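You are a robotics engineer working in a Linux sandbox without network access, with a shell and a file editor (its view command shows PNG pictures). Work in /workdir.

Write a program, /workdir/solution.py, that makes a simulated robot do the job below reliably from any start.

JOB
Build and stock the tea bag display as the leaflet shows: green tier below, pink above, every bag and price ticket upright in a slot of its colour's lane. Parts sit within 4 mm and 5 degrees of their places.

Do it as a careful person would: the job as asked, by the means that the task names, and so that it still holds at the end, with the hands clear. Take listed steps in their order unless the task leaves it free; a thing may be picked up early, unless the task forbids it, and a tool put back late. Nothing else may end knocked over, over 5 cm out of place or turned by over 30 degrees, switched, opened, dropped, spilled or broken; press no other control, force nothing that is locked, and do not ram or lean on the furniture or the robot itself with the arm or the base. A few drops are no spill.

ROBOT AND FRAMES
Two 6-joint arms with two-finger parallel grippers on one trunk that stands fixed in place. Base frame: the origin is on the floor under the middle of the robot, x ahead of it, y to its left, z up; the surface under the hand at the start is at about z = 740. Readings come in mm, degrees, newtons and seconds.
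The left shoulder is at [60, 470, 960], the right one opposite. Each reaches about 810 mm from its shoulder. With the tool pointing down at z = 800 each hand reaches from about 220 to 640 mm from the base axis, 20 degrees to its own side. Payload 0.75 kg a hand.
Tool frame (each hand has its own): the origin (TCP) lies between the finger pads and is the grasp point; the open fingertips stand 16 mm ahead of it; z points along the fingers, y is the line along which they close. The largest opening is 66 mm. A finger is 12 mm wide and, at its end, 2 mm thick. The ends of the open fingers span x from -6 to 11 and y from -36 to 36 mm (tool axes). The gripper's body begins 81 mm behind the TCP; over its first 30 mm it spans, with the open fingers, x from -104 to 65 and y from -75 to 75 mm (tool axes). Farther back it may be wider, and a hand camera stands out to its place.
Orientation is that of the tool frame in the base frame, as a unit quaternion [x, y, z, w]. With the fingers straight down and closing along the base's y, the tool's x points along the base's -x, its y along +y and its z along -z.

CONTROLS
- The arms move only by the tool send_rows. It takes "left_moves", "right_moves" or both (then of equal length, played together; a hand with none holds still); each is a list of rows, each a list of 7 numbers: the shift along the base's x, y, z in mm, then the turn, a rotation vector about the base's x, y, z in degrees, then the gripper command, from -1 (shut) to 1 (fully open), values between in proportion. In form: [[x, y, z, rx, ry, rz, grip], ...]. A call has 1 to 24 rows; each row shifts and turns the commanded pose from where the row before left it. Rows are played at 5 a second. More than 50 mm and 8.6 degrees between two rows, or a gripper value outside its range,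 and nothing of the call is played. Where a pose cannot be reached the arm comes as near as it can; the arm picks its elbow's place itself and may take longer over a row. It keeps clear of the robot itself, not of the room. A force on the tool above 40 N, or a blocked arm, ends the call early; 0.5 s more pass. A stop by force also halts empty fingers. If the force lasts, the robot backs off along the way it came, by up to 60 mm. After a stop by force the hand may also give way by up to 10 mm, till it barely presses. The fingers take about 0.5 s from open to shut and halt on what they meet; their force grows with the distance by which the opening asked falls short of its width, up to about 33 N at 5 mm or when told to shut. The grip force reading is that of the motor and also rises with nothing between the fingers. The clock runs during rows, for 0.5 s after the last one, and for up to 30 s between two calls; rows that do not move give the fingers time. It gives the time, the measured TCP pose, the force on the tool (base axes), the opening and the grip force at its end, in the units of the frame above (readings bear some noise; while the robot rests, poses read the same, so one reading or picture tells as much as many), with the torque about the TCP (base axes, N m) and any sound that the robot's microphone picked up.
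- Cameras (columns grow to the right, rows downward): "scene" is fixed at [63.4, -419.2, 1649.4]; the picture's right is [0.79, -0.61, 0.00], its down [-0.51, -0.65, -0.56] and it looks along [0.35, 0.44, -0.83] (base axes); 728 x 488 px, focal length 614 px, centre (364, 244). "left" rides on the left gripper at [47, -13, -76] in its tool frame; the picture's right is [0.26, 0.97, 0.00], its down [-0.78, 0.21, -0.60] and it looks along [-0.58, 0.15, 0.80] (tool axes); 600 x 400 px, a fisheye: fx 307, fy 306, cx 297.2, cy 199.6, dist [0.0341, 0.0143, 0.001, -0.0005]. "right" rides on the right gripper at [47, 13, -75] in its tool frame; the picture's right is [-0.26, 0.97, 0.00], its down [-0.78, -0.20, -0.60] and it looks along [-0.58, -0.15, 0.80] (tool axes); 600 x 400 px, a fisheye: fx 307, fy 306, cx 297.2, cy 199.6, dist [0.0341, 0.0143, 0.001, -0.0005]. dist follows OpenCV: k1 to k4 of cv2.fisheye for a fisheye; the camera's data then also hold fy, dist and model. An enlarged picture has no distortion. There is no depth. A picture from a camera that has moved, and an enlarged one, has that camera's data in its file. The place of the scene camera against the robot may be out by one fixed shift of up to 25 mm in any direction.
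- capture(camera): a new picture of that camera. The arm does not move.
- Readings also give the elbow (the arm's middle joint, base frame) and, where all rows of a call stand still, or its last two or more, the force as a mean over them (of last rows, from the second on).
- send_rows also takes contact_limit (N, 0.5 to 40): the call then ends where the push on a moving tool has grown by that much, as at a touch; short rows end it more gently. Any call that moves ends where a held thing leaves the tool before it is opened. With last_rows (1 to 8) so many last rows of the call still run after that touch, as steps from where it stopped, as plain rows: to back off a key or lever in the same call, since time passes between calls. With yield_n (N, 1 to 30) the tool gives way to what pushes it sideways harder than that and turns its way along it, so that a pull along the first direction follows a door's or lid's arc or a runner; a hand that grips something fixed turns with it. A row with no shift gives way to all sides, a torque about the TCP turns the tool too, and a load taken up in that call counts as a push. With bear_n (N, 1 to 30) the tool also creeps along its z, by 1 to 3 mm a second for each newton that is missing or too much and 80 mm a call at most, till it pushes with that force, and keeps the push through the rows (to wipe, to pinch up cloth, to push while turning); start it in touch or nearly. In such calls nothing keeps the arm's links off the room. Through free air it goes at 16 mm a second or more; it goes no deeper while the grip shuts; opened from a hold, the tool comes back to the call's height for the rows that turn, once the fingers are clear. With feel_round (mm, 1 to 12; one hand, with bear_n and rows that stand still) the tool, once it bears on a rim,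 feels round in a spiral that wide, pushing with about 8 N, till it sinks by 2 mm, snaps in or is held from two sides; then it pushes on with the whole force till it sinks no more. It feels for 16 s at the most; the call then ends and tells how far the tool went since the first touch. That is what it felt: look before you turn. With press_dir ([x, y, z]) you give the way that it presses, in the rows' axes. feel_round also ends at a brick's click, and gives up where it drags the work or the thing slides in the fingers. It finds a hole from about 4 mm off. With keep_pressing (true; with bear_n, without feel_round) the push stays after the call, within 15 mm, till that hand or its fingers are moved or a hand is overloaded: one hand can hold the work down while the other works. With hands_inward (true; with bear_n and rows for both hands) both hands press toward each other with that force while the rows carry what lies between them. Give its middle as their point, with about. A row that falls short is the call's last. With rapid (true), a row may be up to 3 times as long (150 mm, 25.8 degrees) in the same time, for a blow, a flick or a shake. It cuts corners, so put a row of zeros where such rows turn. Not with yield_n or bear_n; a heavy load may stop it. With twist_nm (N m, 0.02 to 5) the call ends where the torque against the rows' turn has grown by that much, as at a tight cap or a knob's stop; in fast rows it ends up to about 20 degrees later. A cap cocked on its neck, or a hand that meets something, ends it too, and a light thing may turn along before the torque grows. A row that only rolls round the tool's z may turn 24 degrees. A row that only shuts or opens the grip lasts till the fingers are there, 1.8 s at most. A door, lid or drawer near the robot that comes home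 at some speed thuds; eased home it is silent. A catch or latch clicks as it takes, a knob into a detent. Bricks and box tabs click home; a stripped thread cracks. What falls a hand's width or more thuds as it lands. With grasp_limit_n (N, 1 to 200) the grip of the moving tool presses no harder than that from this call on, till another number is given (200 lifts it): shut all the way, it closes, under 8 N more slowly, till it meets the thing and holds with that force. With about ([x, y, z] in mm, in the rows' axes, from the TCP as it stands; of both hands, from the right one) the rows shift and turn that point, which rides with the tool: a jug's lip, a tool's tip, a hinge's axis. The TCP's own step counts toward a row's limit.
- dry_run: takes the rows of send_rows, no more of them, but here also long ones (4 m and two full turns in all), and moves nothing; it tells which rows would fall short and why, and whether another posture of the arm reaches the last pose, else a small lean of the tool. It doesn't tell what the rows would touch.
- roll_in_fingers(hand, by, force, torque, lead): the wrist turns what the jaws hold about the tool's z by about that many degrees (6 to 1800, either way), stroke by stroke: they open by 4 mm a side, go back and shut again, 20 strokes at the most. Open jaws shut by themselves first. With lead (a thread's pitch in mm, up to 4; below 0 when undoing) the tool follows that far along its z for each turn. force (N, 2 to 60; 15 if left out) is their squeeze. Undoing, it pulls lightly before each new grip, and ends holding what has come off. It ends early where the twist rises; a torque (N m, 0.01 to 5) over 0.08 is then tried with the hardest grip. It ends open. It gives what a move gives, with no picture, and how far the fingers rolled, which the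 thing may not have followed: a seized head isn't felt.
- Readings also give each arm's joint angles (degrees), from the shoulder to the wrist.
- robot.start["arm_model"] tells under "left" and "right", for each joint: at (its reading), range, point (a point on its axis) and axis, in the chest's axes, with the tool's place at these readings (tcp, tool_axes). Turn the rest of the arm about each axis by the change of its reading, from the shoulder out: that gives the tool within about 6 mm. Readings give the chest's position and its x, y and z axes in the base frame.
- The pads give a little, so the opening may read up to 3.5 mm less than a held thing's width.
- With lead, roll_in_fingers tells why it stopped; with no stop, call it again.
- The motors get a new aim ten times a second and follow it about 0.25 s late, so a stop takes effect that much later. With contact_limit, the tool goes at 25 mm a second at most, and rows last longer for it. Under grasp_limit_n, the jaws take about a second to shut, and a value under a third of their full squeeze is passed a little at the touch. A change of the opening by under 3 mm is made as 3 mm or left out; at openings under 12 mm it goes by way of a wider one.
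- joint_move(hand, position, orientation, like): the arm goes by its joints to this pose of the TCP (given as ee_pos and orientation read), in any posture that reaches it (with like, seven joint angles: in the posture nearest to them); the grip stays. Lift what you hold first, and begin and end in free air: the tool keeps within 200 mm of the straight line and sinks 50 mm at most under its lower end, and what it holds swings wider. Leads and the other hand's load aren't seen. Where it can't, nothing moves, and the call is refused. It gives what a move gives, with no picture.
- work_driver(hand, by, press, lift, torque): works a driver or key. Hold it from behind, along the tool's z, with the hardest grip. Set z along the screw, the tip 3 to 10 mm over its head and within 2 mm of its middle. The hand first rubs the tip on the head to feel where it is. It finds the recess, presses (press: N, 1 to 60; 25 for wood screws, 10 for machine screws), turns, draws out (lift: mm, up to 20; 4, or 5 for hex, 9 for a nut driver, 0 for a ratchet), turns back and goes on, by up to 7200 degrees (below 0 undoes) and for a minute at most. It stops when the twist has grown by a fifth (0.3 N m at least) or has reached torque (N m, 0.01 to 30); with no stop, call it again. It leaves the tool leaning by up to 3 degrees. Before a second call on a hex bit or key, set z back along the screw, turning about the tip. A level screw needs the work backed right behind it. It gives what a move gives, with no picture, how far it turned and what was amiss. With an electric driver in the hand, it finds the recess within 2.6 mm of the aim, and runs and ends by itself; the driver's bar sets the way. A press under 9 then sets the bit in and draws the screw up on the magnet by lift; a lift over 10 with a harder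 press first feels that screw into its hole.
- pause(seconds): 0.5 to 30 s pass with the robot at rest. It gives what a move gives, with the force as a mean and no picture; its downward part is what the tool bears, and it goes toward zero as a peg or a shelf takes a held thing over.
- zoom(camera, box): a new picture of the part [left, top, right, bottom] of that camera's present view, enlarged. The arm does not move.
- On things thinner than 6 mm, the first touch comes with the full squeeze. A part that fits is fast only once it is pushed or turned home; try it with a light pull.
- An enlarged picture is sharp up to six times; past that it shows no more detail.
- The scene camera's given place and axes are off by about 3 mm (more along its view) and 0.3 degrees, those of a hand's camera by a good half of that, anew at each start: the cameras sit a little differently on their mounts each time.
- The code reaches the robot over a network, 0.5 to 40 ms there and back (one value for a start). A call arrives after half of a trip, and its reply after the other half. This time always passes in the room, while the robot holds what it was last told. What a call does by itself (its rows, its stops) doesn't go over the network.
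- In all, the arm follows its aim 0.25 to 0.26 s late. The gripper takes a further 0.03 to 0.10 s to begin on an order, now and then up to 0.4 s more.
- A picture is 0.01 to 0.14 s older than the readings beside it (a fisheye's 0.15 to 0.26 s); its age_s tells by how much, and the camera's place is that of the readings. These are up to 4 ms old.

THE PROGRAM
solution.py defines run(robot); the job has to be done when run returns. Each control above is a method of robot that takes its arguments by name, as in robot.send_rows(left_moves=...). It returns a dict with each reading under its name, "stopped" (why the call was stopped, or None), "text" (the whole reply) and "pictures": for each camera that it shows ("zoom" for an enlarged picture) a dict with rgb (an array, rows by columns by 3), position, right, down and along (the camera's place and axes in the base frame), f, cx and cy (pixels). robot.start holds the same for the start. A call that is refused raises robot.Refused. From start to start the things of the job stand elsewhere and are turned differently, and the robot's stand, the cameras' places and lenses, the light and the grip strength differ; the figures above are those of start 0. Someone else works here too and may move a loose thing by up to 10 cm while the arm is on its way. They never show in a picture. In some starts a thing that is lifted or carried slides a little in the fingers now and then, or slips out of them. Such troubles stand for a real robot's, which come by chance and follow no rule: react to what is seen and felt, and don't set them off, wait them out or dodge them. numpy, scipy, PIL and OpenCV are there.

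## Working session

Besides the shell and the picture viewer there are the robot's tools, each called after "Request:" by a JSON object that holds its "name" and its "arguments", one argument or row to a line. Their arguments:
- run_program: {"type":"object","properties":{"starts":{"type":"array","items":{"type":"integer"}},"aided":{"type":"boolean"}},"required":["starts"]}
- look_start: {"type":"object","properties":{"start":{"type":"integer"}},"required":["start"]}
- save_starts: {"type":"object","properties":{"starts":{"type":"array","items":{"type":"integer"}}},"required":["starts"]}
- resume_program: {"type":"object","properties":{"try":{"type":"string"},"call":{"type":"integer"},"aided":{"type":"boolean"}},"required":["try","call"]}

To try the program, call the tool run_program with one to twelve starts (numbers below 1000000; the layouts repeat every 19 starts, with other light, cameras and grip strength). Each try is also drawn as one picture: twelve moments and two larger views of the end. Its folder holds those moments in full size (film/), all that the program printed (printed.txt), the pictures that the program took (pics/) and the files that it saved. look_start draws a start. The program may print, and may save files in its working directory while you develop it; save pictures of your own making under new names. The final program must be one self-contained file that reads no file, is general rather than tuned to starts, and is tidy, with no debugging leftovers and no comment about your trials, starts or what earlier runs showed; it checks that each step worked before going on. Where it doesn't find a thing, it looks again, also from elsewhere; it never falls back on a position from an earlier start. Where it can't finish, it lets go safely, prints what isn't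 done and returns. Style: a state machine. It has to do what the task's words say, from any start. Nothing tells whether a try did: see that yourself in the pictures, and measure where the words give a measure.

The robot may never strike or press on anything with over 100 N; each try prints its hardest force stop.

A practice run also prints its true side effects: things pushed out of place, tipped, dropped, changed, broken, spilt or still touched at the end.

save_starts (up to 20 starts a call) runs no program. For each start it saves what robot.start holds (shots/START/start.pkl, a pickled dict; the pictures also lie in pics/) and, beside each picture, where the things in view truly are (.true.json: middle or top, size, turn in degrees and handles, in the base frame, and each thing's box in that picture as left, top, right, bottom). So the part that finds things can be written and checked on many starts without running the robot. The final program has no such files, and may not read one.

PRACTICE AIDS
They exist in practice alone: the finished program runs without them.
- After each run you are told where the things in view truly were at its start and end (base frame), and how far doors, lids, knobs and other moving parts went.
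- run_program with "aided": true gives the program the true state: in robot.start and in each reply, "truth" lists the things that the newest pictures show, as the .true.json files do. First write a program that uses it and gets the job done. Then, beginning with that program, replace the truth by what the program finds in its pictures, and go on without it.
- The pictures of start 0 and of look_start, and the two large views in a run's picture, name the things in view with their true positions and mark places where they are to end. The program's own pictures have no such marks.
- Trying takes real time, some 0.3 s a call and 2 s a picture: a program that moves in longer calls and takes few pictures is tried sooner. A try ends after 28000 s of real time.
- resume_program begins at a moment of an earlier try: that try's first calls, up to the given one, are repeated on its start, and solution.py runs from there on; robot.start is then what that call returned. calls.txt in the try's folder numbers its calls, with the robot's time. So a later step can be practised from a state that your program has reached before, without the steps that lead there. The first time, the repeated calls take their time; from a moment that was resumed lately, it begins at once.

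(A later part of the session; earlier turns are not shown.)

```bash
cd /workdir && cat src/e_plan.py src/f_sight.py
```

```text
# ---------------------------------------------------------------- keeping clear

def skin(low, high, spacing):
    """Points all over the surface of a box."""
    axes = [np.linspace(a, b, int(np.ceil((b - a) / spacing)) + 1) for a, b in zip(low, high)]
    grid = np.stack(np.meshgrid(*axes, indexing="ij"), -1).reshape(-1, 3)
    return grid[(np.isclose(grid, low) | np.isclose(grid, high)).any(1)]


HAND_BODY = np.vstack([skin((-20, -75, -105), (20, 75, -81), 19), skin((20, -26, -100), (65, 26, -75), 18),
                       skin((-106, -28, -150), (-20, 28, -103), 20), skin((-119, -28, -150), (-106, 28, -114), 19)])


def hand_points(opening):
    """Points on the gripper, in tool axes."""
    fingers = []
    for z in (16, 8, 0, -10, -20, -32, -44, -56, -68):
        grown, thick = min((16 - z) / 71, 1), min(2 + 0.4 * (16 - z), 25)
        for x in np.linspace(-6 - 24 * grown, 11 + 19 * grown, 2 + int(3 * grown)):
            fingers += [(x, side * (opening / 2 + y), z) for side in (1, -1) for y in (0, thick)]
    return np.vstack([fingers, HAND_BODY])


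def hull_points(thing):
    hull = thing.hull
    if len(hull.cylinders):
        radius, angles = hull.cylinders[0, 2], np.arange(8) * np.pi / 4
        return np.array([(radius * np.cos(a), radius * np.sin(a), z)
                         for a in angles for z in np.linspace(hull.low[2], hull.high[2], 10)])
    return np.vstack([skin(low, high, 15) for low, high in zip(hull.lows, hull.highs)])


def distances(things, points, radii=0.0, cap=30.0):
    """From each ball to the table or the nearest hull, up to a cap."""
    radii = np.broadcast_to(radii, len(points))
    nearest = np.minimum(points[:, 2] - TABLE_Z - radii, cap)
    for thing in things:
        hull, world = thing.hull, thing.world()
        half = np.abs(world[:3, :3]) @ (hull.high - hull.low) / 2 + cap
        off = np.abs(points - apply(world, hull.middle))
        near = np.flatnonzero((off - half).max(1) < radii)
        if len(near):
            local = apply(inverse(world), points[near])[:, None]
            out = np.maximum(hull.lows - local, local - hull.highs)
            if len(hull.cylinders):
                out[..., 0] = np.linalg.norm(local[..., :2], axis=-1) - hull.cylinders[:, 2]
                out[..., 1] = -np.inf
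            apart = np.linalg.norm(np.maximum(out, 0), axis=-1) + np.minimum(out.max(-1), 0)
            nearest[near] = np.minimum(nearest[near], apart.min(1) - radii[near])
    return nearest


def clearances(arm, postures, points, things):
    """For each posture, how near the forearm and the points (tool axes) come to anything."""
    along = np.array([[0, 0.6, 0.4, 0], [0, 0.4, 0.6, 0], [0, 0.2, 0.8, 0], [0, 0, 1, 0], [0, 0, 0.7, 0.3]])
    radii = np.r_[30, 30, 38, 42, 38, np.zeros(len(points))]
    chains = [arm.link.chain(q) for q in postures]
    balls = np.concatenate([np.vstack([along @ joints, apply(tool, points)]) for joints, tool, _ in chains])
    return distances(things, balls, np.tile(radii, len(chains))).reshape(len(chains), -1).min(1)


def sweep(start, goal):
    return np.linspace(start, goal, int(np.abs((goal - start) * (6, 6, 4, 2, 2, 2)).max() / 9) + 2)


def exits_from(arm, tool):
    """Ways out of a pose: none, straight ones, and a rise after which the shoulder lifts the arm."""
    home = unit((arm.link.shoulder - tool[:3, 3]) * (1, 1, 0))
    asides = [np.zeros(3)] + [way * far for way in (home, np.array([-1.0, 0, 0])) for far in (50, 110)]
    asides += [np.array([0, side * 70.0, 0]) for side in (1, -1)]
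    heights = (0, 25, 45, 65, 90, 125, 170)
    lines = [arm.line(tool, shifted(tool, aside + UP * up)) for aside in asides for up in heights]
    lifts = [np.vstack([line, sweep(line[-1], line[-1] - (0, by, 0, 0, 0, 0))[1:]])
             for line in lines[:3] if line is not None for by in (7, 14, 22)]
    return [arm.joints_for(tool)[None]] + [line for line in lines[1:] if line is not None] + lifts


def find_route(arm, goal, points, things):
    """Stretches of joint angles that take the tool to the goal pose, clear of all things."""
    ends = [arm.tool(), goal]
    if arm.link.slack(arm.joints_for(goal)) < 0.6:
        raise Trouble(f"the {arm.name} cannot reach")
    exits = [exits_from(arm, end) for end in ends]
    at_ends = clearances(arm, [ways[0][0] for ways in exits], points, things) - 1.0
    straight = arm.line(*ends)
    if straight is not None and norm(gap(*ends)[:3]) < 150:
        if clearances(arm, straight, points, things).min() >= min(*at_ends, 8):
            return [straight]

    @functools.cache
    def room(end, index):
        return clearances(arm, exits[end][index], points, things)

    def exit_clear(end, index, margin):
        return room(end, index).min() >= min(at_ends[end], margin, 8) and (index == 0 or room(end, index)[-1] >= margin)

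    def length(pair):
        out, back = exits[0][pair[0]], exits[1][pair[1]]
        steps = np.diff([out[0], out[-1], back[-1], back[0]], axis=0) * (6, 5, 3, 1, 1, 1)
        return np.linalg.norm(steps, axis=1).sum() + 40 * np.count_nonzero(pair)

    pairs = sorted(itertools.product(*(range(len(ways)) for ways in exits)), key=length)
    for margin, tries in ((22, 120), (10, 600), (4, 2000)):
        usable = (pair for pair in pairs if exit_clear(0, pair[0], margin) and exit_clear(1, pair[1], margin))
        for first, last in itertools.islice(usable, tries):
            across = sweep(exits[0][first][-1], exits[1][last][-1])
            ramp = np.arange(len(across)) * 2.0
            need = np.minimum(np.minimum(at_ends[0] + ramp + 99 * first, at_ends[1] + ramp[::-1] + 99 * last), margin)
            if all((clearances(arm, across[part], points, things) >= need[part]).all()
                   for part in (slice(None, None, 6), slice(None))):
                return [s for s in (exits[0][first], across, exits[1][last][::-1]) if len(s) > 1]
    raise Trouble(f"the {arm.name} finds no free way")


# ---------------------------------------------------------------- choosing a grip

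@dataclass(frozen=True)
class Grip:
    """A pinch of a part's faces, with the wrist tilted to the arm's own side in their plane."""

    tilt: float
    camera_above: bool
    offset: float

    def in_part(self, kind, arm):
        down = turn("z", arm.outward * (90 if self.camera_above else -90)) @ np.diag([-1.0, 1, -1])
        return pose((0, self.offset, kind.grip_height), turn("x", -arm.outward * self.tilt) @ down)

    def cost(self):
        view = ((self.tilt - 22) / 22) ** 2 if self.camera_above else 3 + (self.tilt / 25) ** 2
        return view + (max(self.tilt - 35, 0) / 7) ** 2 + (self.offset / 18) ** 2


def grips_for(kind):
    return [Grip(tilt, above, offset) for offset in kind.offsets for above in (True, False)
            for tilt in (0, 8, 15, 22, 28, 34, 40, 45, 50) if kind is not TIER or tilt <= 45]


def grip_costs(arm, spot, things=None):
    """For each grip: how ill it suits a part or a seat, and the best turn of the part's frame.

    A round part may be spun; a part that is picked up may be tipped towards the robot in its slot.
    """
    kind, grips, points = spot.kind, grips_for(spot.kind), hand_points(spot.opening)
    angles = list(itertools.product(kind.spins, kind.leans if isinstance(spot, Thing) else (0,)))
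    turns = np.array([pose(rot=spin("z", about) @ spin("y", -lean)) for about, lean in angles])
    costs = np.full((len(grips), len(turns)), np.inf)
    for i, grip in enumerate(grips):
        found = []
        for j, (_, lean) in enumerate(angles):
            tool = spot.world() @ turns[j] @ grip.in_part(kind, arm)
            postures = [arm.link.solve(t) for t in (tool, shifted(tool, UP * kind.rise))]
            slack = min(arm.link.slack(q) for q in postures)
            if slack > 1.2:
                found.append((6 / slack + lean + (postures[0][3] / 60) ** 2 + (postures[0][5] / 200) ** 2, j, postures))
        for cost, j, postures in sorted(found, key=lambda f: f[0])[:None if things else 1]:
            if cost < costs[i].min():
                room = clearances(arm, postures, points, things).min() if things else 30.0
                costs[i, j] = cost + 16 / (room + 1 - kind.room) if room > kind.room else np.inf
    return costs.min(1), turns[costs.argmin(1)]


# ---------------------------------------------------------------- keeping track of the things

def agrees(tally, share=0.6, least=8):
    return tally[0] >= max(least, share * tally[1])


def disagrees(tally):
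    return tally[1] >= 24 and tally[0] < 0.4 * tally[1]


class Table:
    """Everything on the table, and what the hands' cameras have shown of it."""

    IN_SEAT = np.array([0.5, 0.3, 0.1, 0.15, 0.3, 0.4])
    SLIDE = (0.2, 0.7, 5, 0.7, 0.3, 0.3)
    NARROW, WIDE = (3.5, 1.5), (10, 6, 3, 1.5)

    def __init__(self):
        self.belief = Belief()
        self.green, self.pink = make_tier("green"), make_tier("pink")
        self.stores = [make_caddy(), make_caddy(), make_post_stand(), make_ticket_stand()]
        self.holders = [self.green, self.pink] + self.stores
        self.leaflet = make_leaflet()
        self.parts = []
        for holder in self.holders:
            self.belief.add(holder, ON_TABLE)
        for seat in (seat for store in self.stores for seat in store.seats):
            part = self.belief.add(make_part(seat.kind), self.IN_SEAT)
            part.pose, part.parent = seat.place, seat.holder
            part.sit_on(seat)
            self.parts.append(part)

    def things(self, without=()):
        return [t for t in self.holders + self.parts + [self.leaflet] if t.found and t not in without]

    def missing(self):
        return [t for t in self.holders + self.parts if not t.found and t.parent is None]

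    def lose(self, thing):
        """Notes that a thing is no longer where it was."""
        self.belief.put(thing, thing.world(), None, ON_TABLE)
        thing.sit_on(None)
        for member in thing.family():
            member.found = False

    def targets(self, view):
        eye = view.pose()[:3, 3]
        return [t for t in self.things() if t.shape is not None and len(t.shape.rims)
                and norm(apply(t.world(), t.shape.middle) - eye) < 560 and view.may_show(t)]

    def look(self, arm):
        """Takes a picture and corrects the belief by it."""
        self.view = arm.view()
        self.register(arm)

    def register(self, arm):
        view, belief = self.view, self.belief
        targets = self.targets(view)
        fixed = [t for t in targets if t.parent is None]
        for holder in fixed:
            belief.loosen(holder, ON_TABLE * 0.08)
        doubt = min([norm(belief.doubt(t, arm.camera, t.place())) for t in fixed], default=0)
        before = belief.snapshot()
        if doubt > 4:
            self.tallies = self.fit_trusted(targets, self.WIDE, belief.swing(view, targets, min(doubt / 2, 9)))
        else:
            self.tallies = self.fit_trusted(targets, self.NARROW)
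        if not agrees(self.tally(targets), 0.6):
            first, tallies, merit = belief.snapshot(), self.tallies, self.merit(targets)
            belief.restore(before)
            belief.loosen(arm.hand, arm.HAND_SPREAD * 2)
            for holder in fixed:
                belief.loosen(holder, ON_TABLE * 1.5)
            self.tallies = self.fit_trusted(targets, self.WIDE, belief.swing(view, targets, 4))
            if self.merit(targets) < merit + 10:
                belief.restore(first)
                self.tallies = tallies
        for holder in fixed:
            if disagrees(self.tally(holder.family())):
                self.refit(holder, ON_TABLE * 4, reaches=self.WIDE, least=40)
        if arm.load is not None:
            self.follow_slide(arm.load)

    def follow_slide(self, part):
        """A held part may have slid down in the fingers."""
        before, tallies, height = self.belief.snapshot(), self.tallies, part.place()[2]
        slides = [np.array([0, 0, -down, 0, 0, 0]) for down in (0, 4, 8, 12)]
        self.refit(part, self.SLIDE, slides, UP * part.kind.grip_height, share=0.5, gain=6)
        if part.kind is not TIER and part.place()[2] > height - 2.5:
            self.belief.restore(before)
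            self.tallies = tallies

    def fit_trusted(self, targets, reaches, guess=None):
        """Fits the last picture, leaving out the things that are not where they were."""
        before = self.belief.snapshot()
        tallies = self.belief.fit([self.view], targets, reaches, guess)
        trusted = [t for t in targets if not disagrees(tallies[t])]
        if len(trusted) < len(targets):
            self.belief.restore(before)
            tallies.update(self.belief.fit([self.view], trusted, reaches, guess))
        return tallies

    def tally(self, things):
        return sum((self.tallies.get(t, 0) for t in things), np.zeros(2, int))

    def merit(self, things):
        good, tested = self.tally(things)
        return 2 * good - tested + 20 * good / max(tested, 1)

    def refit(self, thing, spread, guesses=(np.zeros(6),), pivot=None, reaches=(4, 2, 1.5), share=0.6, least=8,
              gain=-np.inf):
        """Lets one thing move in the last picture, from each guess. True if it then lies on its edges.

        The new pose is kept only if its merit is higher by `gain`.
        """
        family, before, tallies = thing.family(), self.belief.snapshot(), self.tallies
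        best = (self.merit(family) + gain, tallies, before)
        for guess in guesses:
            self.belief.restore(before)
            self.belief.loosen(thing, spread, pivot)
            state = np.zeros(len(self.belief.cov))
            state[thing.columns] = guess
            self.tallies = tallies | self.belief.fit([self.view], family, reaches, state)
            if agrees(self.tally(family), share, least) and self.merit(family) > best[0]:
                best = (self.merit(family), self.tallies, self.belief.snapshot())
        self.tallies = best[1]
        self.belief.restore(best[2])
        return agrees(self.tally(family), share, least)

    def recheck(self, part):
        """Measures anew, in the last picture, how a part stands. False if it does not show there."""
        if part.parent is None:
            return self.refit(part, ON_TABLE * 3, reaches=self.WIDE, share=0.45)
        leans = (0, 5, -5, 10, -10) if part.kind is TICKET else (0,)
        guesses = [np.array([0, 0, 0, 0, lean - rotvec(part.pose[:3, :3])[1], 0]) for lean in leans]
        return self.refit(part, part.kind.play, guesses, share=0.45)

    def find(self, thing):
        return self.find_seated(thing) or (thing in self.holders and self.locate(thing))

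    def find_seated(self, part):
        """Tries a lost part in each empty seat that the last picture shows."""
        fits, before = [], self.belief.snapshot()
        seats = [seat for holder in self.holders if holder.found for seat in holder.seats]
        for seat in (seat for seat in seats if seat.kind is part.kind and seat.part is None):
            part.found = True
            self.belief.put(part, seat.place, seat.holder, self.IN_SEAT)
            self.tallies[part] = np.zeros(2, int)
            if self.view.may_show(part) and self.recheck(part) and agrees(self.tallies[part], 0.7, 14):
                fits.append((self.merit([part]), seat, self.belief.snapshot()))
            self.belief.restore(before)
        part.found = bool(fits)
        if fits:
            _, seat, after = max(fits, key=lambda fit: fit[0])
            self.belief.restore(after)
            part.sit_on(seat)
        return part.found

    def locate(self, holder):
        """Searches the last picture for a holder that stands on the table."""
        view, family = self.view, holder.family()
        marks = holder.marks + [mark for seat in holder.seats if seat.part
                                for mark in part_marks(seat.kind, *seat.place[:3, 3])]
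        x, y = view.on_level(view.centre, TABLE_Z)[:2]
        for score, place in candidates([view], marks, (x - 260, x + 260, y - 300, y + 300), np.arange(-60, 61, 4), 3):
            if score < 0.65 or distances(self.things(family), place[None, :3, 3] + UP * 20)[0] < 15:
                continue
            before = self.belief.snapshot()
            self.belief.put(holder, place, None, ON_TABLE * 25)
            for thing in family:
                thing.found = True
                if thing.kind in (BAG, TICKET) and not thing.checked:
                    self.read_colour(thing)
            tallies = self.belief.fit([view], self.targets(view), (12, 8, 4, 2))
            own = [tallies.get(t, np.zeros(2)) for t in family if len(t.shape.rims)]
            if agrees(sum(own), 0.7, min(34, 11 * len(own)) if holder in self.stores else 60) and all(agrees(tally, 0.4, 4) for tally in own):
                self.tallies.update(tallies)
                return True
            self.belief.restore(before)
            for thing in family:
                thing.found = False
        return False

    def read_colour(self, part):
        spots = skin((-6, -14, part.kind.grip_height - 6), (6, 14, part.kind.grip_height + 2), 3)
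        pixels = self.view.project(apply(part.world(), spots))
        part.colour = max(TAGS, key=lambda colour: self.view.share_at(pixels, MATERIALS.index(colour)).sum())
        part.shape = part_shape(part.kind, part.colour)
```

```bash
cd /workdir && cat src/g_job.py; cat dbg.py
```

```text
# ---------------------------------------------------------------- the job

@dataclass(eq=False)
class Task:
    """One part's way to one seat. The turns are those of the part's frame at either end."""

    arm: Arm
    part: Thing
    seat: Seat
    grip: Grip
    turns: tuple
    cost: float
    jams: int = 0


class Costs:
    """What the grips cost at each place, worked out when first asked for."""

    RELAY = 9.0

    def __init__(self, table, arms):
        self.table, self.arms = table, arms

    @functools.cache
    def at(self, arm, spot, careful, part):
        if not careful:
            return grip_costs(arm, spot)
        without = [part] + ([spot.part] if isinstance(spot, Seat) else [])
        return grip_costs(arm, spot, self.table.things(without))

    def direct(self, part, seat, careful=(True, True), source=None, arms=None):
        tasks = []
        for arm in arms or self.arms:
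            ends = [self.at(arm, spot, care, part if care else None) for spot, care in zip((source or part, seat), careful)]
            grips = grips_for(part.kind)
            total = ends[0][0] + ends[1][0] + [grip.cost() for grip in grips]
            i = int(total.argmin())
            tasks.append(Task(arm, part, seat, grips[i], (ends[0][1][i], ends[1][1][i]), total[i]))
        return min(tasks, key=lambda task: task.cost)

    def route(self, part, seat, careful=(True, True)):
        """The cost of the best way and its first leg: direct, or by a free seat that both hands reach."""
        task = self.direct(part, seat, careful)
        best = (task.cost, task)
        for relay in seat.holder.seats if task.cost > self.RELAY else ():
            if relay.kind is seat.kind and relay.part is None and relay is not seat:
                first = self.direct(part, relay, careful)
                cost = first.cost + self.RELAY + self.direct(part, seat, careful[1:] * 2, relay).cost
                best = min(best, (cost, first), key=lambda way: way[0])
        return best


class Job:
    """The state machine. Each state does one step, checks it and returns the next state."""

    OVERVIEWS = [(420, 130), (520, 190), (460, 340), (530, 440), (450, 520), (340, 230), (490, 90), (560, 300), (480, 600), (350, 420)]
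    HOVER = 15.0
    PATIENCE = 12
    INSPECTIONS = {1: ("green", 0), 4: ("pink", -50)}
    NUDGES = np.array([(0, 0, 0), (0, 0, 0), (0, 1.5, 0), (0, -1.5, 0), (1.5, 0, 0), (-1.5, 0, 0)])

    def __init__(self, robot):
        self.robot, self.table = robot, Table()
        self.belief = self.table.belief
        self.arms = [Arm(robot, side, self.belief) for side in HANDS]
        self.away, self.inspected, self.setbacks, self.given_up = set(), set(), 0, False
        self.task = self.waiting = self.second_leg = None
        self.front = self.back = self.stack = None

    def run(self, state):
        while state is not None:
            try:
                state = state()
            except (Trouble, self.robot.Refused) as trouble:
                print(f"Setback: {trouble}")
                self.setbacks += 1
                state = self.recover if self.setbacks <= self.PATIENCE else None if self.given_up else self.give_up
        self.report()

    # ------------------------------------------------------------ moving about

    def rest_pose(self, arm):
        return pose((270, arm.outward * 500, 1080)) @ Grip(22, True, 0).in_part(TIER, arm)

    def travel(self, arm, goal):
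        """Takes the tool, with its load, to a pose; the other arm makes room first."""
        for other in self.away - {arm}:
            self.rest(other)
        self.away.add(arm)
        arm.sync()
        points, load = hand_points(arm.opening), arm.load.family() if arm.load else []
        if load:
            outline = hull_points(arm.load)
            points = np.vstack([points, apply(arm.load.pose, outline - UP * 6 * (outline[:, 2:] < 1))])
        arm.follow(find_route(arm, goal, points, self.table.things(load)), 30 if load else 42)

    def rest(self, arm):
        self.travel(arm, self.rest_pose(arm))
        self.away.remove(arm)

    def viewpoint(self, arm, goals):
        """Looks from the first of these poses that is in reach and clear of everything."""
        for goal in goals:
            joints = arm.joints_for(goal)
            if arm.link.slack(joints) > 2 and clearances(arm, [joints], hand_points(66), self.table.things())[0] > 12:
                self.travel(arm, goal)
                arm.set_opening(66)
                self.table.look(arm)
                return True
        return False

    def overview(self, arm, x, y, heights=(1000, 970, 940, 910, 1050)):
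        if self.viewpoint(arm, [pose((x, y, z)) @ Grip(32, True, 0).in_part(TIER, arm) for z in heights]):
            for thing in self.table.missing():
                if self.table.find(thing) and thing.seat is not None:
                    self.judge(thing.seat)

    def back_off(self, arm):
        """Takes the tool straight up, as far as it can go."""
        for rise in (35, 25, 15):
            if arm.line(arm.tool(), shifted(arm.tool(), UP * rise)) is not None:
                return arm.move(shifted(arm.tool(), UP * rise))

    # ------------------------------------------------------------ states: what to do

    def survey(self):
        for arm in self.arms:
            arm.jump(arm.joints_for(self.rest_pose(arm)))
        for arm in self.arms:
            for x, y in self.OVERVIEWS[:5]:
                self.overview(arm, x, arm.outward * y)
        return self.choose

    def search(self):
        """Looks for what is missing: first where it was last, then all over the table."""
        thing = self.table.missing()[0]
        x, y = thing.place()[:2]
        free = sorted((arm for arm in self.arms if arm.load is None), key=lambda arm: -arm.outward * y)
        near = [(arm, x + ahead, y + arm.outward * aside, (910, 940, 970, 1000, 1050))
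                for arm in free for ahead, aside in ((0, 20), (-70, 80), (60, 80), (0, -60)) if x > 0]
        far = [(arm, x, arm.outward * y) for arm in free for x, y in self.OVERVIEWS[::-1]]
        for spot in near + far:
            self.overview(*spot)
            if thing.found:
                return self.choose
        print(f"The {thing} was not found.")
        return self.give_up

    def stages(self):
        """The seats to fill, step by step as on the leaflet."""
        green, pink = self.table.green, self.table.pink
        steps = [(green, BAG), (green, POST), (green, TIER), (pink, BAG), (pink, TICKET)]
        return [[seat for seat in tier.seats if seat.kind is kind] for tier, kind in steps]

    def choose(self):
        if self.table.missing():
            return self.search
        if self.front is None:
            self.lay_out()
        built = all(seat.filled() for seat in self.stages()[1])
        if not self.front.filled() or not (self.back.filled() or built):
            return self.choose_swap
        for step, seats in enumerate(self.stages()):
            if not all(seat.filled() for seat in seats):
                self.inspected.discard(step)
                self.task = self.next_task([seat for seat in seats if not seat.filled()])
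                return self.approach
            if step in self.INSPECTIONS and step not in self.inspected:
                self.inspected.add(step)
                return functools.partial(self.inspect, *self.INSPECTIONS[step])
        return self.finish

    def lay_out(self):
        """The display is built where the pink tier lies, in reach of both arms; that one waits behind."""
        table = self.table
        table.leaflet.pose, table.leaflet.found = pose(table.green.place() + (88, 0, 0)), True
        x = table.pink.place()[0]

        def free_place(x, wanted):
            outline = hull_points(table.green)
            outline = outline[outline[:, 2] > 10]
            for y in sorted(np.arange(-150, 151, 3) + table.pink.place()[1], key=lambda y: abs(y - wanted)):
                points = outline + (x, y, TABLE_Z + 20) - UP * 10
                if distances([t for store in table.stores for t in store.family()], points).min() > 13:
                    return flat_pose(x, y, TABLE_Z, 0)
            raise Trouble("no room for the tiers")

        self.front = Seat(None, TIER, free_place(x, 0), 0, TIER.opening, "green")
        self.back = Seat(None, TIER, free_place(x + 144, 0), 0, TIER.opening, "pink")
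        self.stack = Seat(None, TIER, shifted(self.front.place, UP * 40), 0, TIER.opening, "pink")

    def choose_swap(self):
        """One hand holds the pink tier aside while the other brings the green one to the front."""
        table, costs = self.table, Costs(self.table, self.arms)
        if self.waiting and self.front.filled():
            self.task, self.waiting = self.waiting, None
            return self.carry
        if self.waiting:
            self.rest(self.waiting.arm)
            free = [arm for arm in self.arms if arm is not self.waiting.arm]
            self.task = costs.direct(table.green, self.front, arms=free)
        elif self.front.filled():
            self.task = costs.direct(table.pink, self.back)
        else:
            ways = []
            for one, other in (self.arms, self.arms[::-1]):
                rest = costs.direct(table.green, self.front, (True, False), arms=[other]).cost
                direct, by_stack = (costs.direct(table.pink, seat, (True, False), arms=[one])
                                    for seat in (self.back, self.stack))
                onward = costs.direct(table.pink, self.back, (False, False), self.stack).cost
                ways += [(rest + direct.cost, direct), (rest + by_stack.cost + onward, by_stack)]
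            self.task = self.waiting = min(ways, key=lambda way: way[0])[1]
        return self.approach

    def next_task(self, seats):
        costs, kind = Costs(self.table, self.arms), seats[0].kind
        if self.second_leg:
            (part, seat), self.second_leg = self.second_leg, None
            return costs.direct(part, seat)
        for seat in seats:
            if seat.part is not None and seat.suits(seat.part):
                return costs.direct(seat.part, seat)
        every = [seat for stage in self.stages() for seat in stage]
        later = [seat for seat in every if seat.kind is kind and not seat.filled()]
        parts = [p for p in self.table.parts + [self.table.pink] if p.kind is kind and not (p.seat in every and p.seat.filled())]
        table = np.array([[min(costs.route(part, seat, (seat in seats, False))[0], 1e3) if seat.suits(part) else 1e6
                           for seat in later] for part in parts])
        pairs = [(parts[i], later[j]) for i, j in zip(*linear_sum_assignment(table)) if later[j] in seats]
        ways = [(*costs.route(part, seat), seat) for part, seat in pairs if seat.part is None]

        def urgency(way):
            cost, task, seat = way
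            return np.isfinite(cost), task.seat is not seat, seat.place[0, 3], task.grip.tilt > 34, task.arm in self.away, cost

        cost, task, seat = max(ways, key=urgency)
        if task.seat is not seat:
            self.second_leg = (task.part, seat)
        return task

    # ------------------------------------------------------------ states: one part's way

    def grasp_pose(self, above=0.0):
        task = self.task
        return task.part.world() @ task.turns[0] @ pose(UP * above) @ task.grip.in_part(task.part.kind, task.arm)

    def seated_pose(self, above=0.0, twist=0.0):
        """The tool's pose that holds the part so far above its seat."""
        task = self.task
        place = task.seat.world() @ pose(self.NUDGES[task.jams] + UP * above, spin("z", twist)) @ task.turns[1]
        return place @ inverse(task.part.pose)

    def approach(self):
        arm, part = self.task.arm, self.task.part
        if not np.isfinite(self.task.cost):
            raise Trouble(f"the {part} or its place is out of reach")
        arm.set_opening(part.opening)
        self.travel(arm, self.grasp_pose(part.kind.rise))
        self.table.look(arm)
        if self.table.recheck(part):
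            return self.grasp
        holder = part.parent
        self.table.lose(holder if holder and not agrees(self.table.tally(holder.family()), 0.4) else part)
        raise Trouble(f"the {part} is not where it was")

    def grasp(self):
        arm, part = self.task.arm, self.task.part
        kind = part.kind
        arm.settle(self.grasp_pose(kind.rise), within=2.5)
        if part.opening < kind.opening:
            arm.settle(self.grasp_pose(19), within=0.9)
        arm.settle(self.grasp_pose(), within=1.5)
        arm.shut(kind.squeeze)
        if not arm.holds(part):
            raise Trouble(f"the fingers missed the {part}")
        ideal = self.task.grip.in_part(kind, arm)
        off = inverse(ideal) @ inverse(self.grasp_pose() @ inverse(ideal)) @ arm.tool()
        slip = np.r_[off[:3, 3], rotvec(off[:3, :3])] * (1, 0, 1, 0, 1, 0)
        held = ideal @ pose(slip[:3], from_rotvec(slip[3:]))
        self.belief.put(part, inverse(held), arm.hand, (0.2, 0.5, 0.5, 0.5, 0.3, 0.3), ideal[:3, 3])
        part.sit_on(None)
        arm.load = part
        return self.lift

    def lift(self):
        arm, part = self.task.arm, self.task.part
        arm.move(shifted(arm.tool(), UP * part.kind.rise), 10)
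        self.table.look(arm)
        return self.choose if self.task is self.waiting else self.carry

    def carry(self):
        self.travel(self.task.arm, self.seated_pose(self.task.seat.depth + self.HOVER))
        return self.align

    def offset(self):
        """Where the foot of the held part is, from its seat."""
        return self.task.part.place() - self.task.seat.world()[:3, 3]

    def align(self):
        arm, part, seat = self.task.arm, self.task.part, self.task.seat
        for _ in range(3):
            self.table.look(arm)
            off = norm(self.offset()[:2])
            arm.settle(self.seated_pose(seat.depth + self.HOVER / 3), part.pose[:3, 3], part.kind.aim if seat.depth else 3)
            if off < 4:
                break
        return self.insert

    def insert(self):
        arm, part, seat = self.task.arm, self.task.part, self.task.seat
        floor = -part.kind.press
        for _ in range(4):
            before = self.offset()[2]
            aim = max(before - 12, floor)
            arm.move(self.seated_pose(aim, part.kind.twist * (aim == floor)), 5, free=False)
            if aim == floor or before - self.offset()[2] < 3:
                break
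        if self.offset()[2] > (0.62 * seat.depth or 10):
            return self.unjam
        if floor > 0:
            arm.settle(self.seated_pose(floor), part.pose[:3, 3], part.kind.aim)
        return self.release

    def unjam(self):
        task = self.task
        task.arm.move(self.seated_pose(task.seat.depth + self.HOVER))
        if task.jams + 1 == len(self.NUDGES):
            raise Trouble(f"the {task.part} does not go in")
        task.jams += 1
        self.belief.loosen(task.part, (0, 1, 1, 1.5, 0, 0), UP * task.part.kind.grip_height)
        self.belief.loosen(task.seat.holder or self.table.green, ON_TABLE)
        return self.align

    def release(self):
        arm, part, seat = self.task.arm, self.task.part, self.task.seat
        aside = np.clip(self.offset() * (1, 1, 0), -3, 3) * (part.kind is BAG)
        arm.load = None
        part.sit_on(seat)
        spread = ON_TABLE * 3 if seat.holder is None else np.multiply(part.kind.play, 0.5)
        self.belief.put(part, shifted(seat.place, aside), seat.holder, spread)
        arm.set_opening(seat.opening)
        arm.move(shifted(arm.tool(), UP * part.kind.rise), 12)
        return self.verify

    def verify(self):
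        arm, part, seat = self.task.arm, self.task.part, self.task.seat
        self.table.look(arm)
        if self.table.recheck(part):
            self.judge(seat)
        else:
            self.table.lose(part)
        return self.choose

    def judge(self, seat):
        part = seat.part
        part.checked = seat.holds_well() or part.redone >= 4
        part.redone += not part.checked

    def inspect(self, colour, x):
        """Looks over a stocked tier with both hands; what is out of place gets set again."""
        tier = getattr(self.table, colour)
        for arm in sorted(self.arms, key=lambda arm: arm not in self.away):
            goals = [tier.world() @ pose((x, arm.outward * y, 180 - TIER.grip_height)) @ Grip(tilt, True, 0).in_part(TIER, arm)
                     for y in (30, 70, 110) for tilt in (28, 36, 44)]
            for seat in tier.seats if self.viewpoint(arm, goals) else ():
                if seat.part is not None and seat.part.checked and self.table.recheck(seat.part):
                    self.judge(seat)
        return self.choose

    # ------------------------------------------------------------ states: trouble, and the end

    def recover(self):
        """Finds out what the hands still hold, and goes on from there."""
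        reply, task, self.second_leg = self.robot.pause(seconds=1), self.task, None
        for arm in self.arms:
            arm.take(reply)
            if arm.load is not None and not arm.holds(arm.load):
                self.table.lose(arm.load)
                arm.load = None
        if self.waiting and self.waiting.arm.load is None:
            self.waiting = None
        if task is None:
            return self.choose
        self.task = task if task.arm.load else None
        if task.arm.load is None:
            task.arm.set_opening(task.part.opening)
        self.back_off(task.arm)
        return self.carry if self.task and task is not self.waiting else self.choose

    def give_up(self):
        """Sets down what the hands hold, and takes them away."""
        self.given_up = True
        for task in (self.task, self.waiting):
            if task is not None and task.arm.load is not None:
                self.set_down(task.arm)
        return self.finish

    def set_down(self, arm):
        part = arm.load
        outline, things = apply(part.world(), hull_points(part)), self.table.things(part.family())
        down = TABLE_Z + 1 - outline[:, 2].min()
        shifts = [np.array([x, y, down]) for x in range(-400, 401, 20) for y in range(-500, 501, 20)]
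        for shift in sorted(shifts, key=norm):
            goal, points = shifted(arm.tool(), shift), outline + shift + UP * 15
            if (abs(points[:, 0].mean() - self.front.place[0, 3] - 100) < 110
                    and arm.line(shifted(goal, UP * 30), goal) is not None
                    and distances(things, np.vstack([points, apply(goal, hand_points(66))])).min() > 10):
                self.travel(arm, shifted(goal, UP * 30))
                arm.move(goal, 5, free=False)
                break
        arm.load = None
        arm.set_opening(part.kind.opening)
        self.table.lose(part)
        self.back_off(arm)

    def finish(self):
        for arm in list(self.away):
            self.rest(arm)

    def report(self):
        names = ("green tier's bags", "posts", "pink tier on the posts", "pink tier's bags", "price tickets")
        counts = [(name, sum(seat.filled() and seat.holds_well() for seat in seats), len(seats))
                  for name, seats in zip(names, self.stages())]
        undone = [f"{name} ({done} of {count} in place)" for name, done, count in counts if done < count]
        print("Not done: " + "; ".join(undone) if undone else "The display is built and stocked.")


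def run(robot):
    job = Job(robot)
    job.run(job.survey)

# ---- dev instrumentation
import pickle,traceback,time,os
np.set_printoptions(suppress=True,linewidth=220,precision=1)
LOG=open('log.txt','w'); DUMP=dict(looks=[],moves=[]); CUR={'n':0}
def say(*a): print(*a,file=LOG,flush=True)
def six(a): return np.r_[a[:3,3],rotvec(a[:3,:3])]
def draw(tb,name):
    view=tb.view; im=np.clip(view.image*min(200/view.light,1.6),0,255).astype(np.uint8)
    for t in tb.targets(view):
        e=Edges(view,t,tb.belief.solids())
        if not len(e.points): continue
        e.search(1.5)
        for p,w,d in zip(e.predicted(),e.weight,e.misses()):
            c=(0,255,0) if w and abs(d)<max(1.5,.6*e.scale) else (255,255,0) if w else (0,255,255)
            cv2.circle(im,tuple(np.rint(p*16).astype(int)),12,c,-1,cv2.LINE_AA,4)
    cv2.putText(im,name,(4,14),0,.5,(255,255,255)); cv2.imwrite(f'L{name.split()[0]}.jpg',im[...,::-1],[1,88])
_look=Table.look
def look(s,arm,*a,**k):
    job=CUR['job']; before={b:b.world() for b in s.belief.bodies}; t0=time.process_time(); snap=s.belief.snapshot(); names=[str(b) if isinstance(b,Thing) else b.name for b in s.belief.bodies]
    _look(s,arm,*a,**k); r=collections.defaultdict(lambda:np.zeros(2,int),s.tallies); n=len(DUMP['looks']); tk=job.task
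    idx=lambda sn:([(st,None if p is None else s.belief.bodies.index(p)) for st,p in sn[0]],sn[1].astype(np.float32))
    DUMP['looks'].append(dict(call=CUR['n'],side=arm.side,state=CUR['state'],joints=[x.joints for x in job.arms],before=idx(snap),after=idx(s.belief.snapshot()),names=names,found=[b.found for b in s.belief.bodies],mount=arm.mount,gains=arm.gains,opening=arm.opening,part=tk and s.belief.bodies.index(tk.part)))
    txt=f'   look {n} c{CUR["n"]} {time.process_time()-t0:.1f}s hand {gap(before[arm.hand],arm.hand.world())} all {sum(r.values(),np.zeros(2,int))}'
    bad=[f'{t}{v}' for t,v in r.items() if v[1]>=12 and v[0]<.6*v[1]]
    if tk and CUR['state'] not in('survey',):
        p=tk.part; top=(0,0,p.kind.grip_height)
        txt+=f' part {r[p]} '+(f'inhand {six(inverse(pose(top))@tk.grip.in_part(p.kind,arm)@p.pose@pose(top))} sd {s.belief.doubt(p,arm.hand,p.place())}' if arm.load else f'seat {six(inverse(p.seat.world()@pose(top))@p.world()@pose(top)) if p.seat else six(p.world())}')
    say(txt,'BAD '+' '.join(bad) if bad else ''); draw(s,f'{n:03d} {CUR["state"]} {tk.part if tk else ""}')
    return r
Table.look=look
_loc=Table.locate
def loc(s,h):
    r=_loc(s,h)
    if r: say('   located',h,six(h.pose)[[0,1,5]],[f'{t.colour} {s.tally([t])}' for t in h.family()]); draw(s,f'{len(DUMP["looks"])-1:03d} located')
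    return r
Table.locate=loc
_follow=Arm.follow
def follow(s,st,*a,**k):
    q0=s.joints; r=_follow(s,st,*a,**k); goal=s.link.forward(st[-1][-1]); f=CUR['r'][s.side+'_ft_force']
    DUMP['moves'].append(dict(side=s.side,q0=q0,goal=st[-1][-1],q=s.joints,cmd=s.nominal.solve(s.command),sides=s.sides.copy(),free=k.get('free',a[1] if len(a)>1 else True),ok=r,load=s.load and s.load.name,f=f,path=np.vstack(st)))
    say(f'   move c{CUR["n"]} {s.side[0]} by {gap(s.link.forward(q0),goal)[:3]} off {gap(goal,s.pose)} f {np.array(f)} o {s.opening}',s.stopped or '')
    return r
Arm.follow=follow
class Spy:
    def __init__(s,r): s._r=r; s.start=r.start; s.Refused=r.Refused
    def __getattr__(s,k):
        def call(**a):
            r=getattr(s._r,k)(**a); CUR['n']+=1
            if 'stopped' in r and 'left_ee_pos' in r:
                CUR['r']=r; extra=[l for l in r['text'].split('\n') if not l.startswith(('left','right','chest','time'))]
                if extra or r['stopped']: say('   REPLY',k,extra,r['stopped'])
            if r.get('truth'): DUMP.setdefault('truth',[]).append((CUR['n'],r['truth']))
            return r
        return call
def traced(name):
    f=getattr(Job,name)
    def g(s,*a,**k):
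        CUR['state']=name
        if name in('approach','carry','align','recover','inspect','verify','search'): snap(s,name)
        if name=='approach':
            k_=s.task; say(f'TASK {k_.arm.side} {k_.part} from {k_.part.place()} to {k_.seat.world()[:3,3]} {k_.grip} cost {k_.cost:.1f} t={CUR["r"]["time_s"]}')
        elif name not in('choose',): say(' ',name,f'c{CUR["n"]}')
        try: r=f(s,*a,**k)
        except Exception as e: say('!'+repr(e)[:300]); raise
        if name=='grasp': say('   opening',s.task.arm.opening,CUR['r'][s.task.arm.side+'_grip_force'])
        return r
    g.__name__=name; setattr(Job,name,g)
for n_ in 'survey choose approach grasp lift carry align insert release verify finish recover unjam inspect search give_up'.split():
    if hasattr(Job,n_): traced(n_)
_judge=Job.judge
def judge(s,seat):
    _judge(s,seat); p=seat.part; e=seat.errors()
    if not p.checked or p.kind is TICKET or e[0]>2.7: say(f'   judge {p} {six(inverse(seat.world())@p.world())} {s.table.tally([p])} err {e[0]:.1f} {e[1]:.1f}','' if p.checked else 'REDO')
Job.judge=judge
import sys,types,io,zlib,base64
def module():
    m=types.ModuleType(__name__); m.__dict__.update(globals()); sys.modules[__name__]=m
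class Pk(pickle.Pickler):
    def persistent_id(s,o):
        if isinstance(o,Kind): return ('kind',o.name)
        if isinstance(o,Spy): return ('robot',0)
        if isinstance(o,(View,Edges,Shape,types.MethodType)): return ('none',0)
        if isinstance(o,np.ndarray) and o.size>10000: return ('f32',o.astype(np.float32).tobytes(),o.shape)
class Un(pickle.Unpickler):
    def persistent_load(s,k):
        return {x.name:x for x in(BAG,POST,TICKET,TIER)}[k[1]] if k[0]=='kind' else s.robot if k[0]=='robot' else np.frombuffer(k[1],np.float32).reshape(k[2]).astype(float) if k[0]=='f32' else None
def snap(job,name):
    module(); b=io.BytesIO(); Pk(b).dump(job); DUMP.setdefault('snaps',[]).append((CUR['n'],name,zlib.compress(b.getvalue(),1)))
def unsnap(data,robot):
    module(); u=Un(io.BytesIO(zlib.decompress(data))); u.robot=robot; job=u.load(); t=job.table; t0=Table()
    for a,b in zip(t.holders+t.parts+[t.leaflet],t0.holders+t0.parts+[t0.leaflet]):
        a.hull,a.shape,a.marks=b.hull,b.shape,b.marks
        for k,v in b.__dict__.items(): a.__dict__.setdefault(k,v)
        if a.kind in(BAG,TICKET) and a.colour: a.shape=part_shape(a.kind,a.colour)
    return job
def run(robot):
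    t0=time.time(); DUMP['start']={k:v for k,v in robot.start.items()}; spy=Spy(robot)
    if 'RESUME' in globals():
        n,name,data,DUMP['start']=pickle.loads(base64.b64decode(RESUME)); job=unsnap(data,spy); CUR['n']=n; CUR['r']=robot.start
        for k,v in EXTRA.items(): job.__dict__.setdefault(k,v)
        first=lambda:getattr(job,name)
    else: job=Job(spy); first=None
    CUR['job']=job
    try: job.run(first() if first else job.survey)
    except Exception as e:
        say('!'+repr(e)); say('#'+traceback.format_exc().replace('\n','\n#')); print('EXC',CUR['state'],repr(e))
    try:
        if CUR['state']!='finish': robot.pause(seconds=1); robot.capture(camera='scene'); robot.capture(camera=job.task.arm.side)
    except Exception: pass
    for a in job.arms: say(a.side,np.array2string(a.link.errors,precision=2),six(inverse(a.mount)@a.camera.pose),np.array2string(a.extra_lag.ravel(),precision=2))
    say('real',time.time()-t0,'cpu',time.process_time()); pickle.dump(DUMP,open('dump.pkl','wb'))
```

```bash
cd /workdir && ls; ls tries 2>/dev/null | tail -20; cat brief.py replay.py t_reg.py
```

```text
__pycache__
brief.py
build.sh
dbg.py
dev.py
ev.py
exp1.py
exp2.py
exp3.py
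geo_poses.pkl
geo_poses2.pkl
geofit.py
mock.py
mont.py
o1.txt
o2.txt
old
pics
py
replay.py
resume.py
runs
shots
solution.py
src
start0
t_cal.py
t_col.py
t_col2.py
t_dims.py
t_err.py
t_fr.py
t_fr2.py
t_fr3.py
t_geo.py
t_geo2.py
t_kin.py
t_lag.py
t_leaf.py
t_rect.py
t_reg.py
t_route.py
t_slide.py
t_tally.py
import sys,re
L=open(f'runs/{sys.argv[1]}/log.txt').read().split('\n'); out=[]; st=''
for l in L:
    if l.startswith('TASK'):
        m=re.match(r'TASK (\w)\w+ (.*) from .* to \[(.*)\] Grip\(tilt=(\d+), camera_above=(\w)\w+, offset=(-?\d+).*cost (\S+)',l); out.append(f'\n{m[1]} {m[2].replace(" tea bag","")} t{m[4]}{"" if m[5]=="T" else "v"}{"" if m[6]=="0" else " o"+m[6]}:')
    elif re.match(r'  \w',l): st=l.split()[0]; out.append(' '+st[:2].upper() if st in('grasp','align','insert') else ' *'+l.strip() if st not in('lift','carry','release','verify','survey') else '')
    elif l.startswith('   move') and st in('grasp','align'): out.append('.')
    elif l.startswith('   move') and st=='insert': out.append(re.sub(r'\s+',' ',' '+re.search(r'off (\[\s*\S+\s+\S+\s+\S+)',l)[1]+']').replace('[ ','['))
    elif l.startswith('   opening'): out.append(' '+l.split()[1])
    elif l.startswith('   look') and st=='verify': out.append(' V'+l.split()[1]+re.sub(r'\s+',' ',l[l.index('part')+4:l.index(']',l.index('seat'))+1]).replace('[ ','['))
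    elif l.startswith('   REPLY') or l.startswith('!'): out.append('\n    '+l.strip()[:200])
    elif l.startswith('   judge'): out.append(' J:'+re.sub(r'\s+',' ',l[9:]).replace(' price ticket','T').replace(' tea bag',''))
    elif l.startswith('real'): out.append('\n'+l)
print(''.join(out))
"""rebuilds the belief and the view of one look of a run"""
from dev import *
exec(src())
np.set_printoptions(suppress=True,linewidth=220,precision=2)
def six(a): return np.r_[a[:3,3],rotvec(a[:3,:3])]
class Stub:
    Refused=Exception
    def __init__(s,st): s.start=st
_D={}
def dump(run):
    if run not in _D: _D[run]=pickle.load(open(f'runs/{run}/dump.pkl','rb'))
    return _D[run]
def picfile(run,n):
    fs=sorted((f for f in glob.glob(f'runs/{run}/pics/*.png') if not os.path.basename(f).startswith('000') and ('left' in f or 'right' in f)),key=lambda f:int(os.path.basename(f).split('_')[0]))
    return fs[n]
def load(run,n,when='after'):
    D=dump(run); L=D['looks'][n]; st=D.get('start') or pickle.load(open(f'shots/{int(run.split("start")[1])%19}/start.pkl','rb'))
    job=Job(Stub(st)); B=job.belief; states,cov=L[when]
    for a,q in zip(job.arms,L['joints']): a.joints=q
    B.restore(([(s,None if p is None else B.bodies[p]) for s,p in states],cov.astype(float)))
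    for b,f,name in zip(B.bodies,L['found'],L['names']):
        b.found=f
        if isinstance(b,Thing) and b.kind in (BAG,TICKET) and name.split()[0] in TAGS: b.colour=name.split()[0]; b.shape=part_shape(b.kind,b.colour)
    arm=job.arms[HANDS.index(L['side'])]; arm.mount,arm.gains,arm.opening=L['mount'],L['gains'],L['opening']
    job.table.view=View(loadpic(picfile(run,n)),arm.gains,arm.camera,np.eye(4))
    job.table.tallies=collections.defaultdict(lambda:np.zeros(2,int))
    return job,arm,(B.bodies[L['part']] if L['part'] is not None else None)
def show(job,things=None,k=3,box=None,dots=True):
    t=job.table; es=[Edges(t.view,b,job.belief.solids()) for b in (things or t.targets(t.view))]; es=[e for e in es if len(e.points)]
    for e in es: e.search(1.5)
    im=overlay(t.view,es if dots else [],k)
    return im if box is None else im[box[1]*k:box[3]*k,box[0]*k:box[2]*k]
"""re-registers recorded looks with the present code; compares with the truth"""
from replay import *
KEY={BAG:'bag',POST:'post',TICKET:'ticket',TIER:'tier'}
states=sys.argv[1].split(',')
for run in sum((sorted(os.path.basename(p) for p in glob.glob(f'runs/{a}*')) for a in sys.argv[2:]),[]):
    D=dump(run); T=dict(D.get('truth',[])); out=[]
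    for n,L in enumerate(D['looks']):
        if L['state'] not in states: continue
        res=[]
        for when in('after','before'):
            job,arm,part=load(run,n,when); t=job.table
            for p in t.parts+t.holders:
                p.seat=None
                for s in p.seats: s.part=None
            for p in t.parts+t.holders:
                if isinstance(p.parent,Thing): p.sit_on(min((s for s in p.parent.seats if s.kind is p.kind),key=lambda s:norm(s.place[:3,3]-p.pose[:3,3])))
            arm.load=part if part.parent is arm.hand else None
            if when=='before': t.register(arm)
            es=[Edges(t.view,b,job.belief.solids()) for b in t.targets(t.view)]; es=[e for e in es if len(e.points)]
            for e in es: e.search(1.5)
            al=sum((e.tally() for e in es),np.zeros(2,int)); own=sum((e.tally() for e in es if e.body is part),np.zeros(2,int))
            def err(p):
                c=apply(p.world(),p.hull.middle); ts=[x for x in T.get(L['call'],[]) if KEY[p.kind] in x['name']]
                x=min(ts,key=lambda x:norm(x['centre']-c)) if ts else None
                return x['centre']-c if x and norm(x['centre']-c)<22 else None
            near=sorted((p for p in t.parts+t.holders[:2] if p is not part and err(p) is not None),key=lambda p:norm(p.place()-part.place()))[:3]
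            e=err(part)-np.median([err(p) for p in near],0) if err(part) is not None and near else None
            res.append((al,own,e,part.place()))
        ch=res[1][3]-res[0][3]
        if norm(ch)>1.2 or (res[1][2] is not None and norm(res[1][2])>3.5): print(run[2:],f'L{n}',KEY[part.kind],L['state'],*[f'{r[0]}{r[1]} e{None if r[2] is None else r[2].round(1)}' for r in res],'ch',ch.round(1),flush=True)
```

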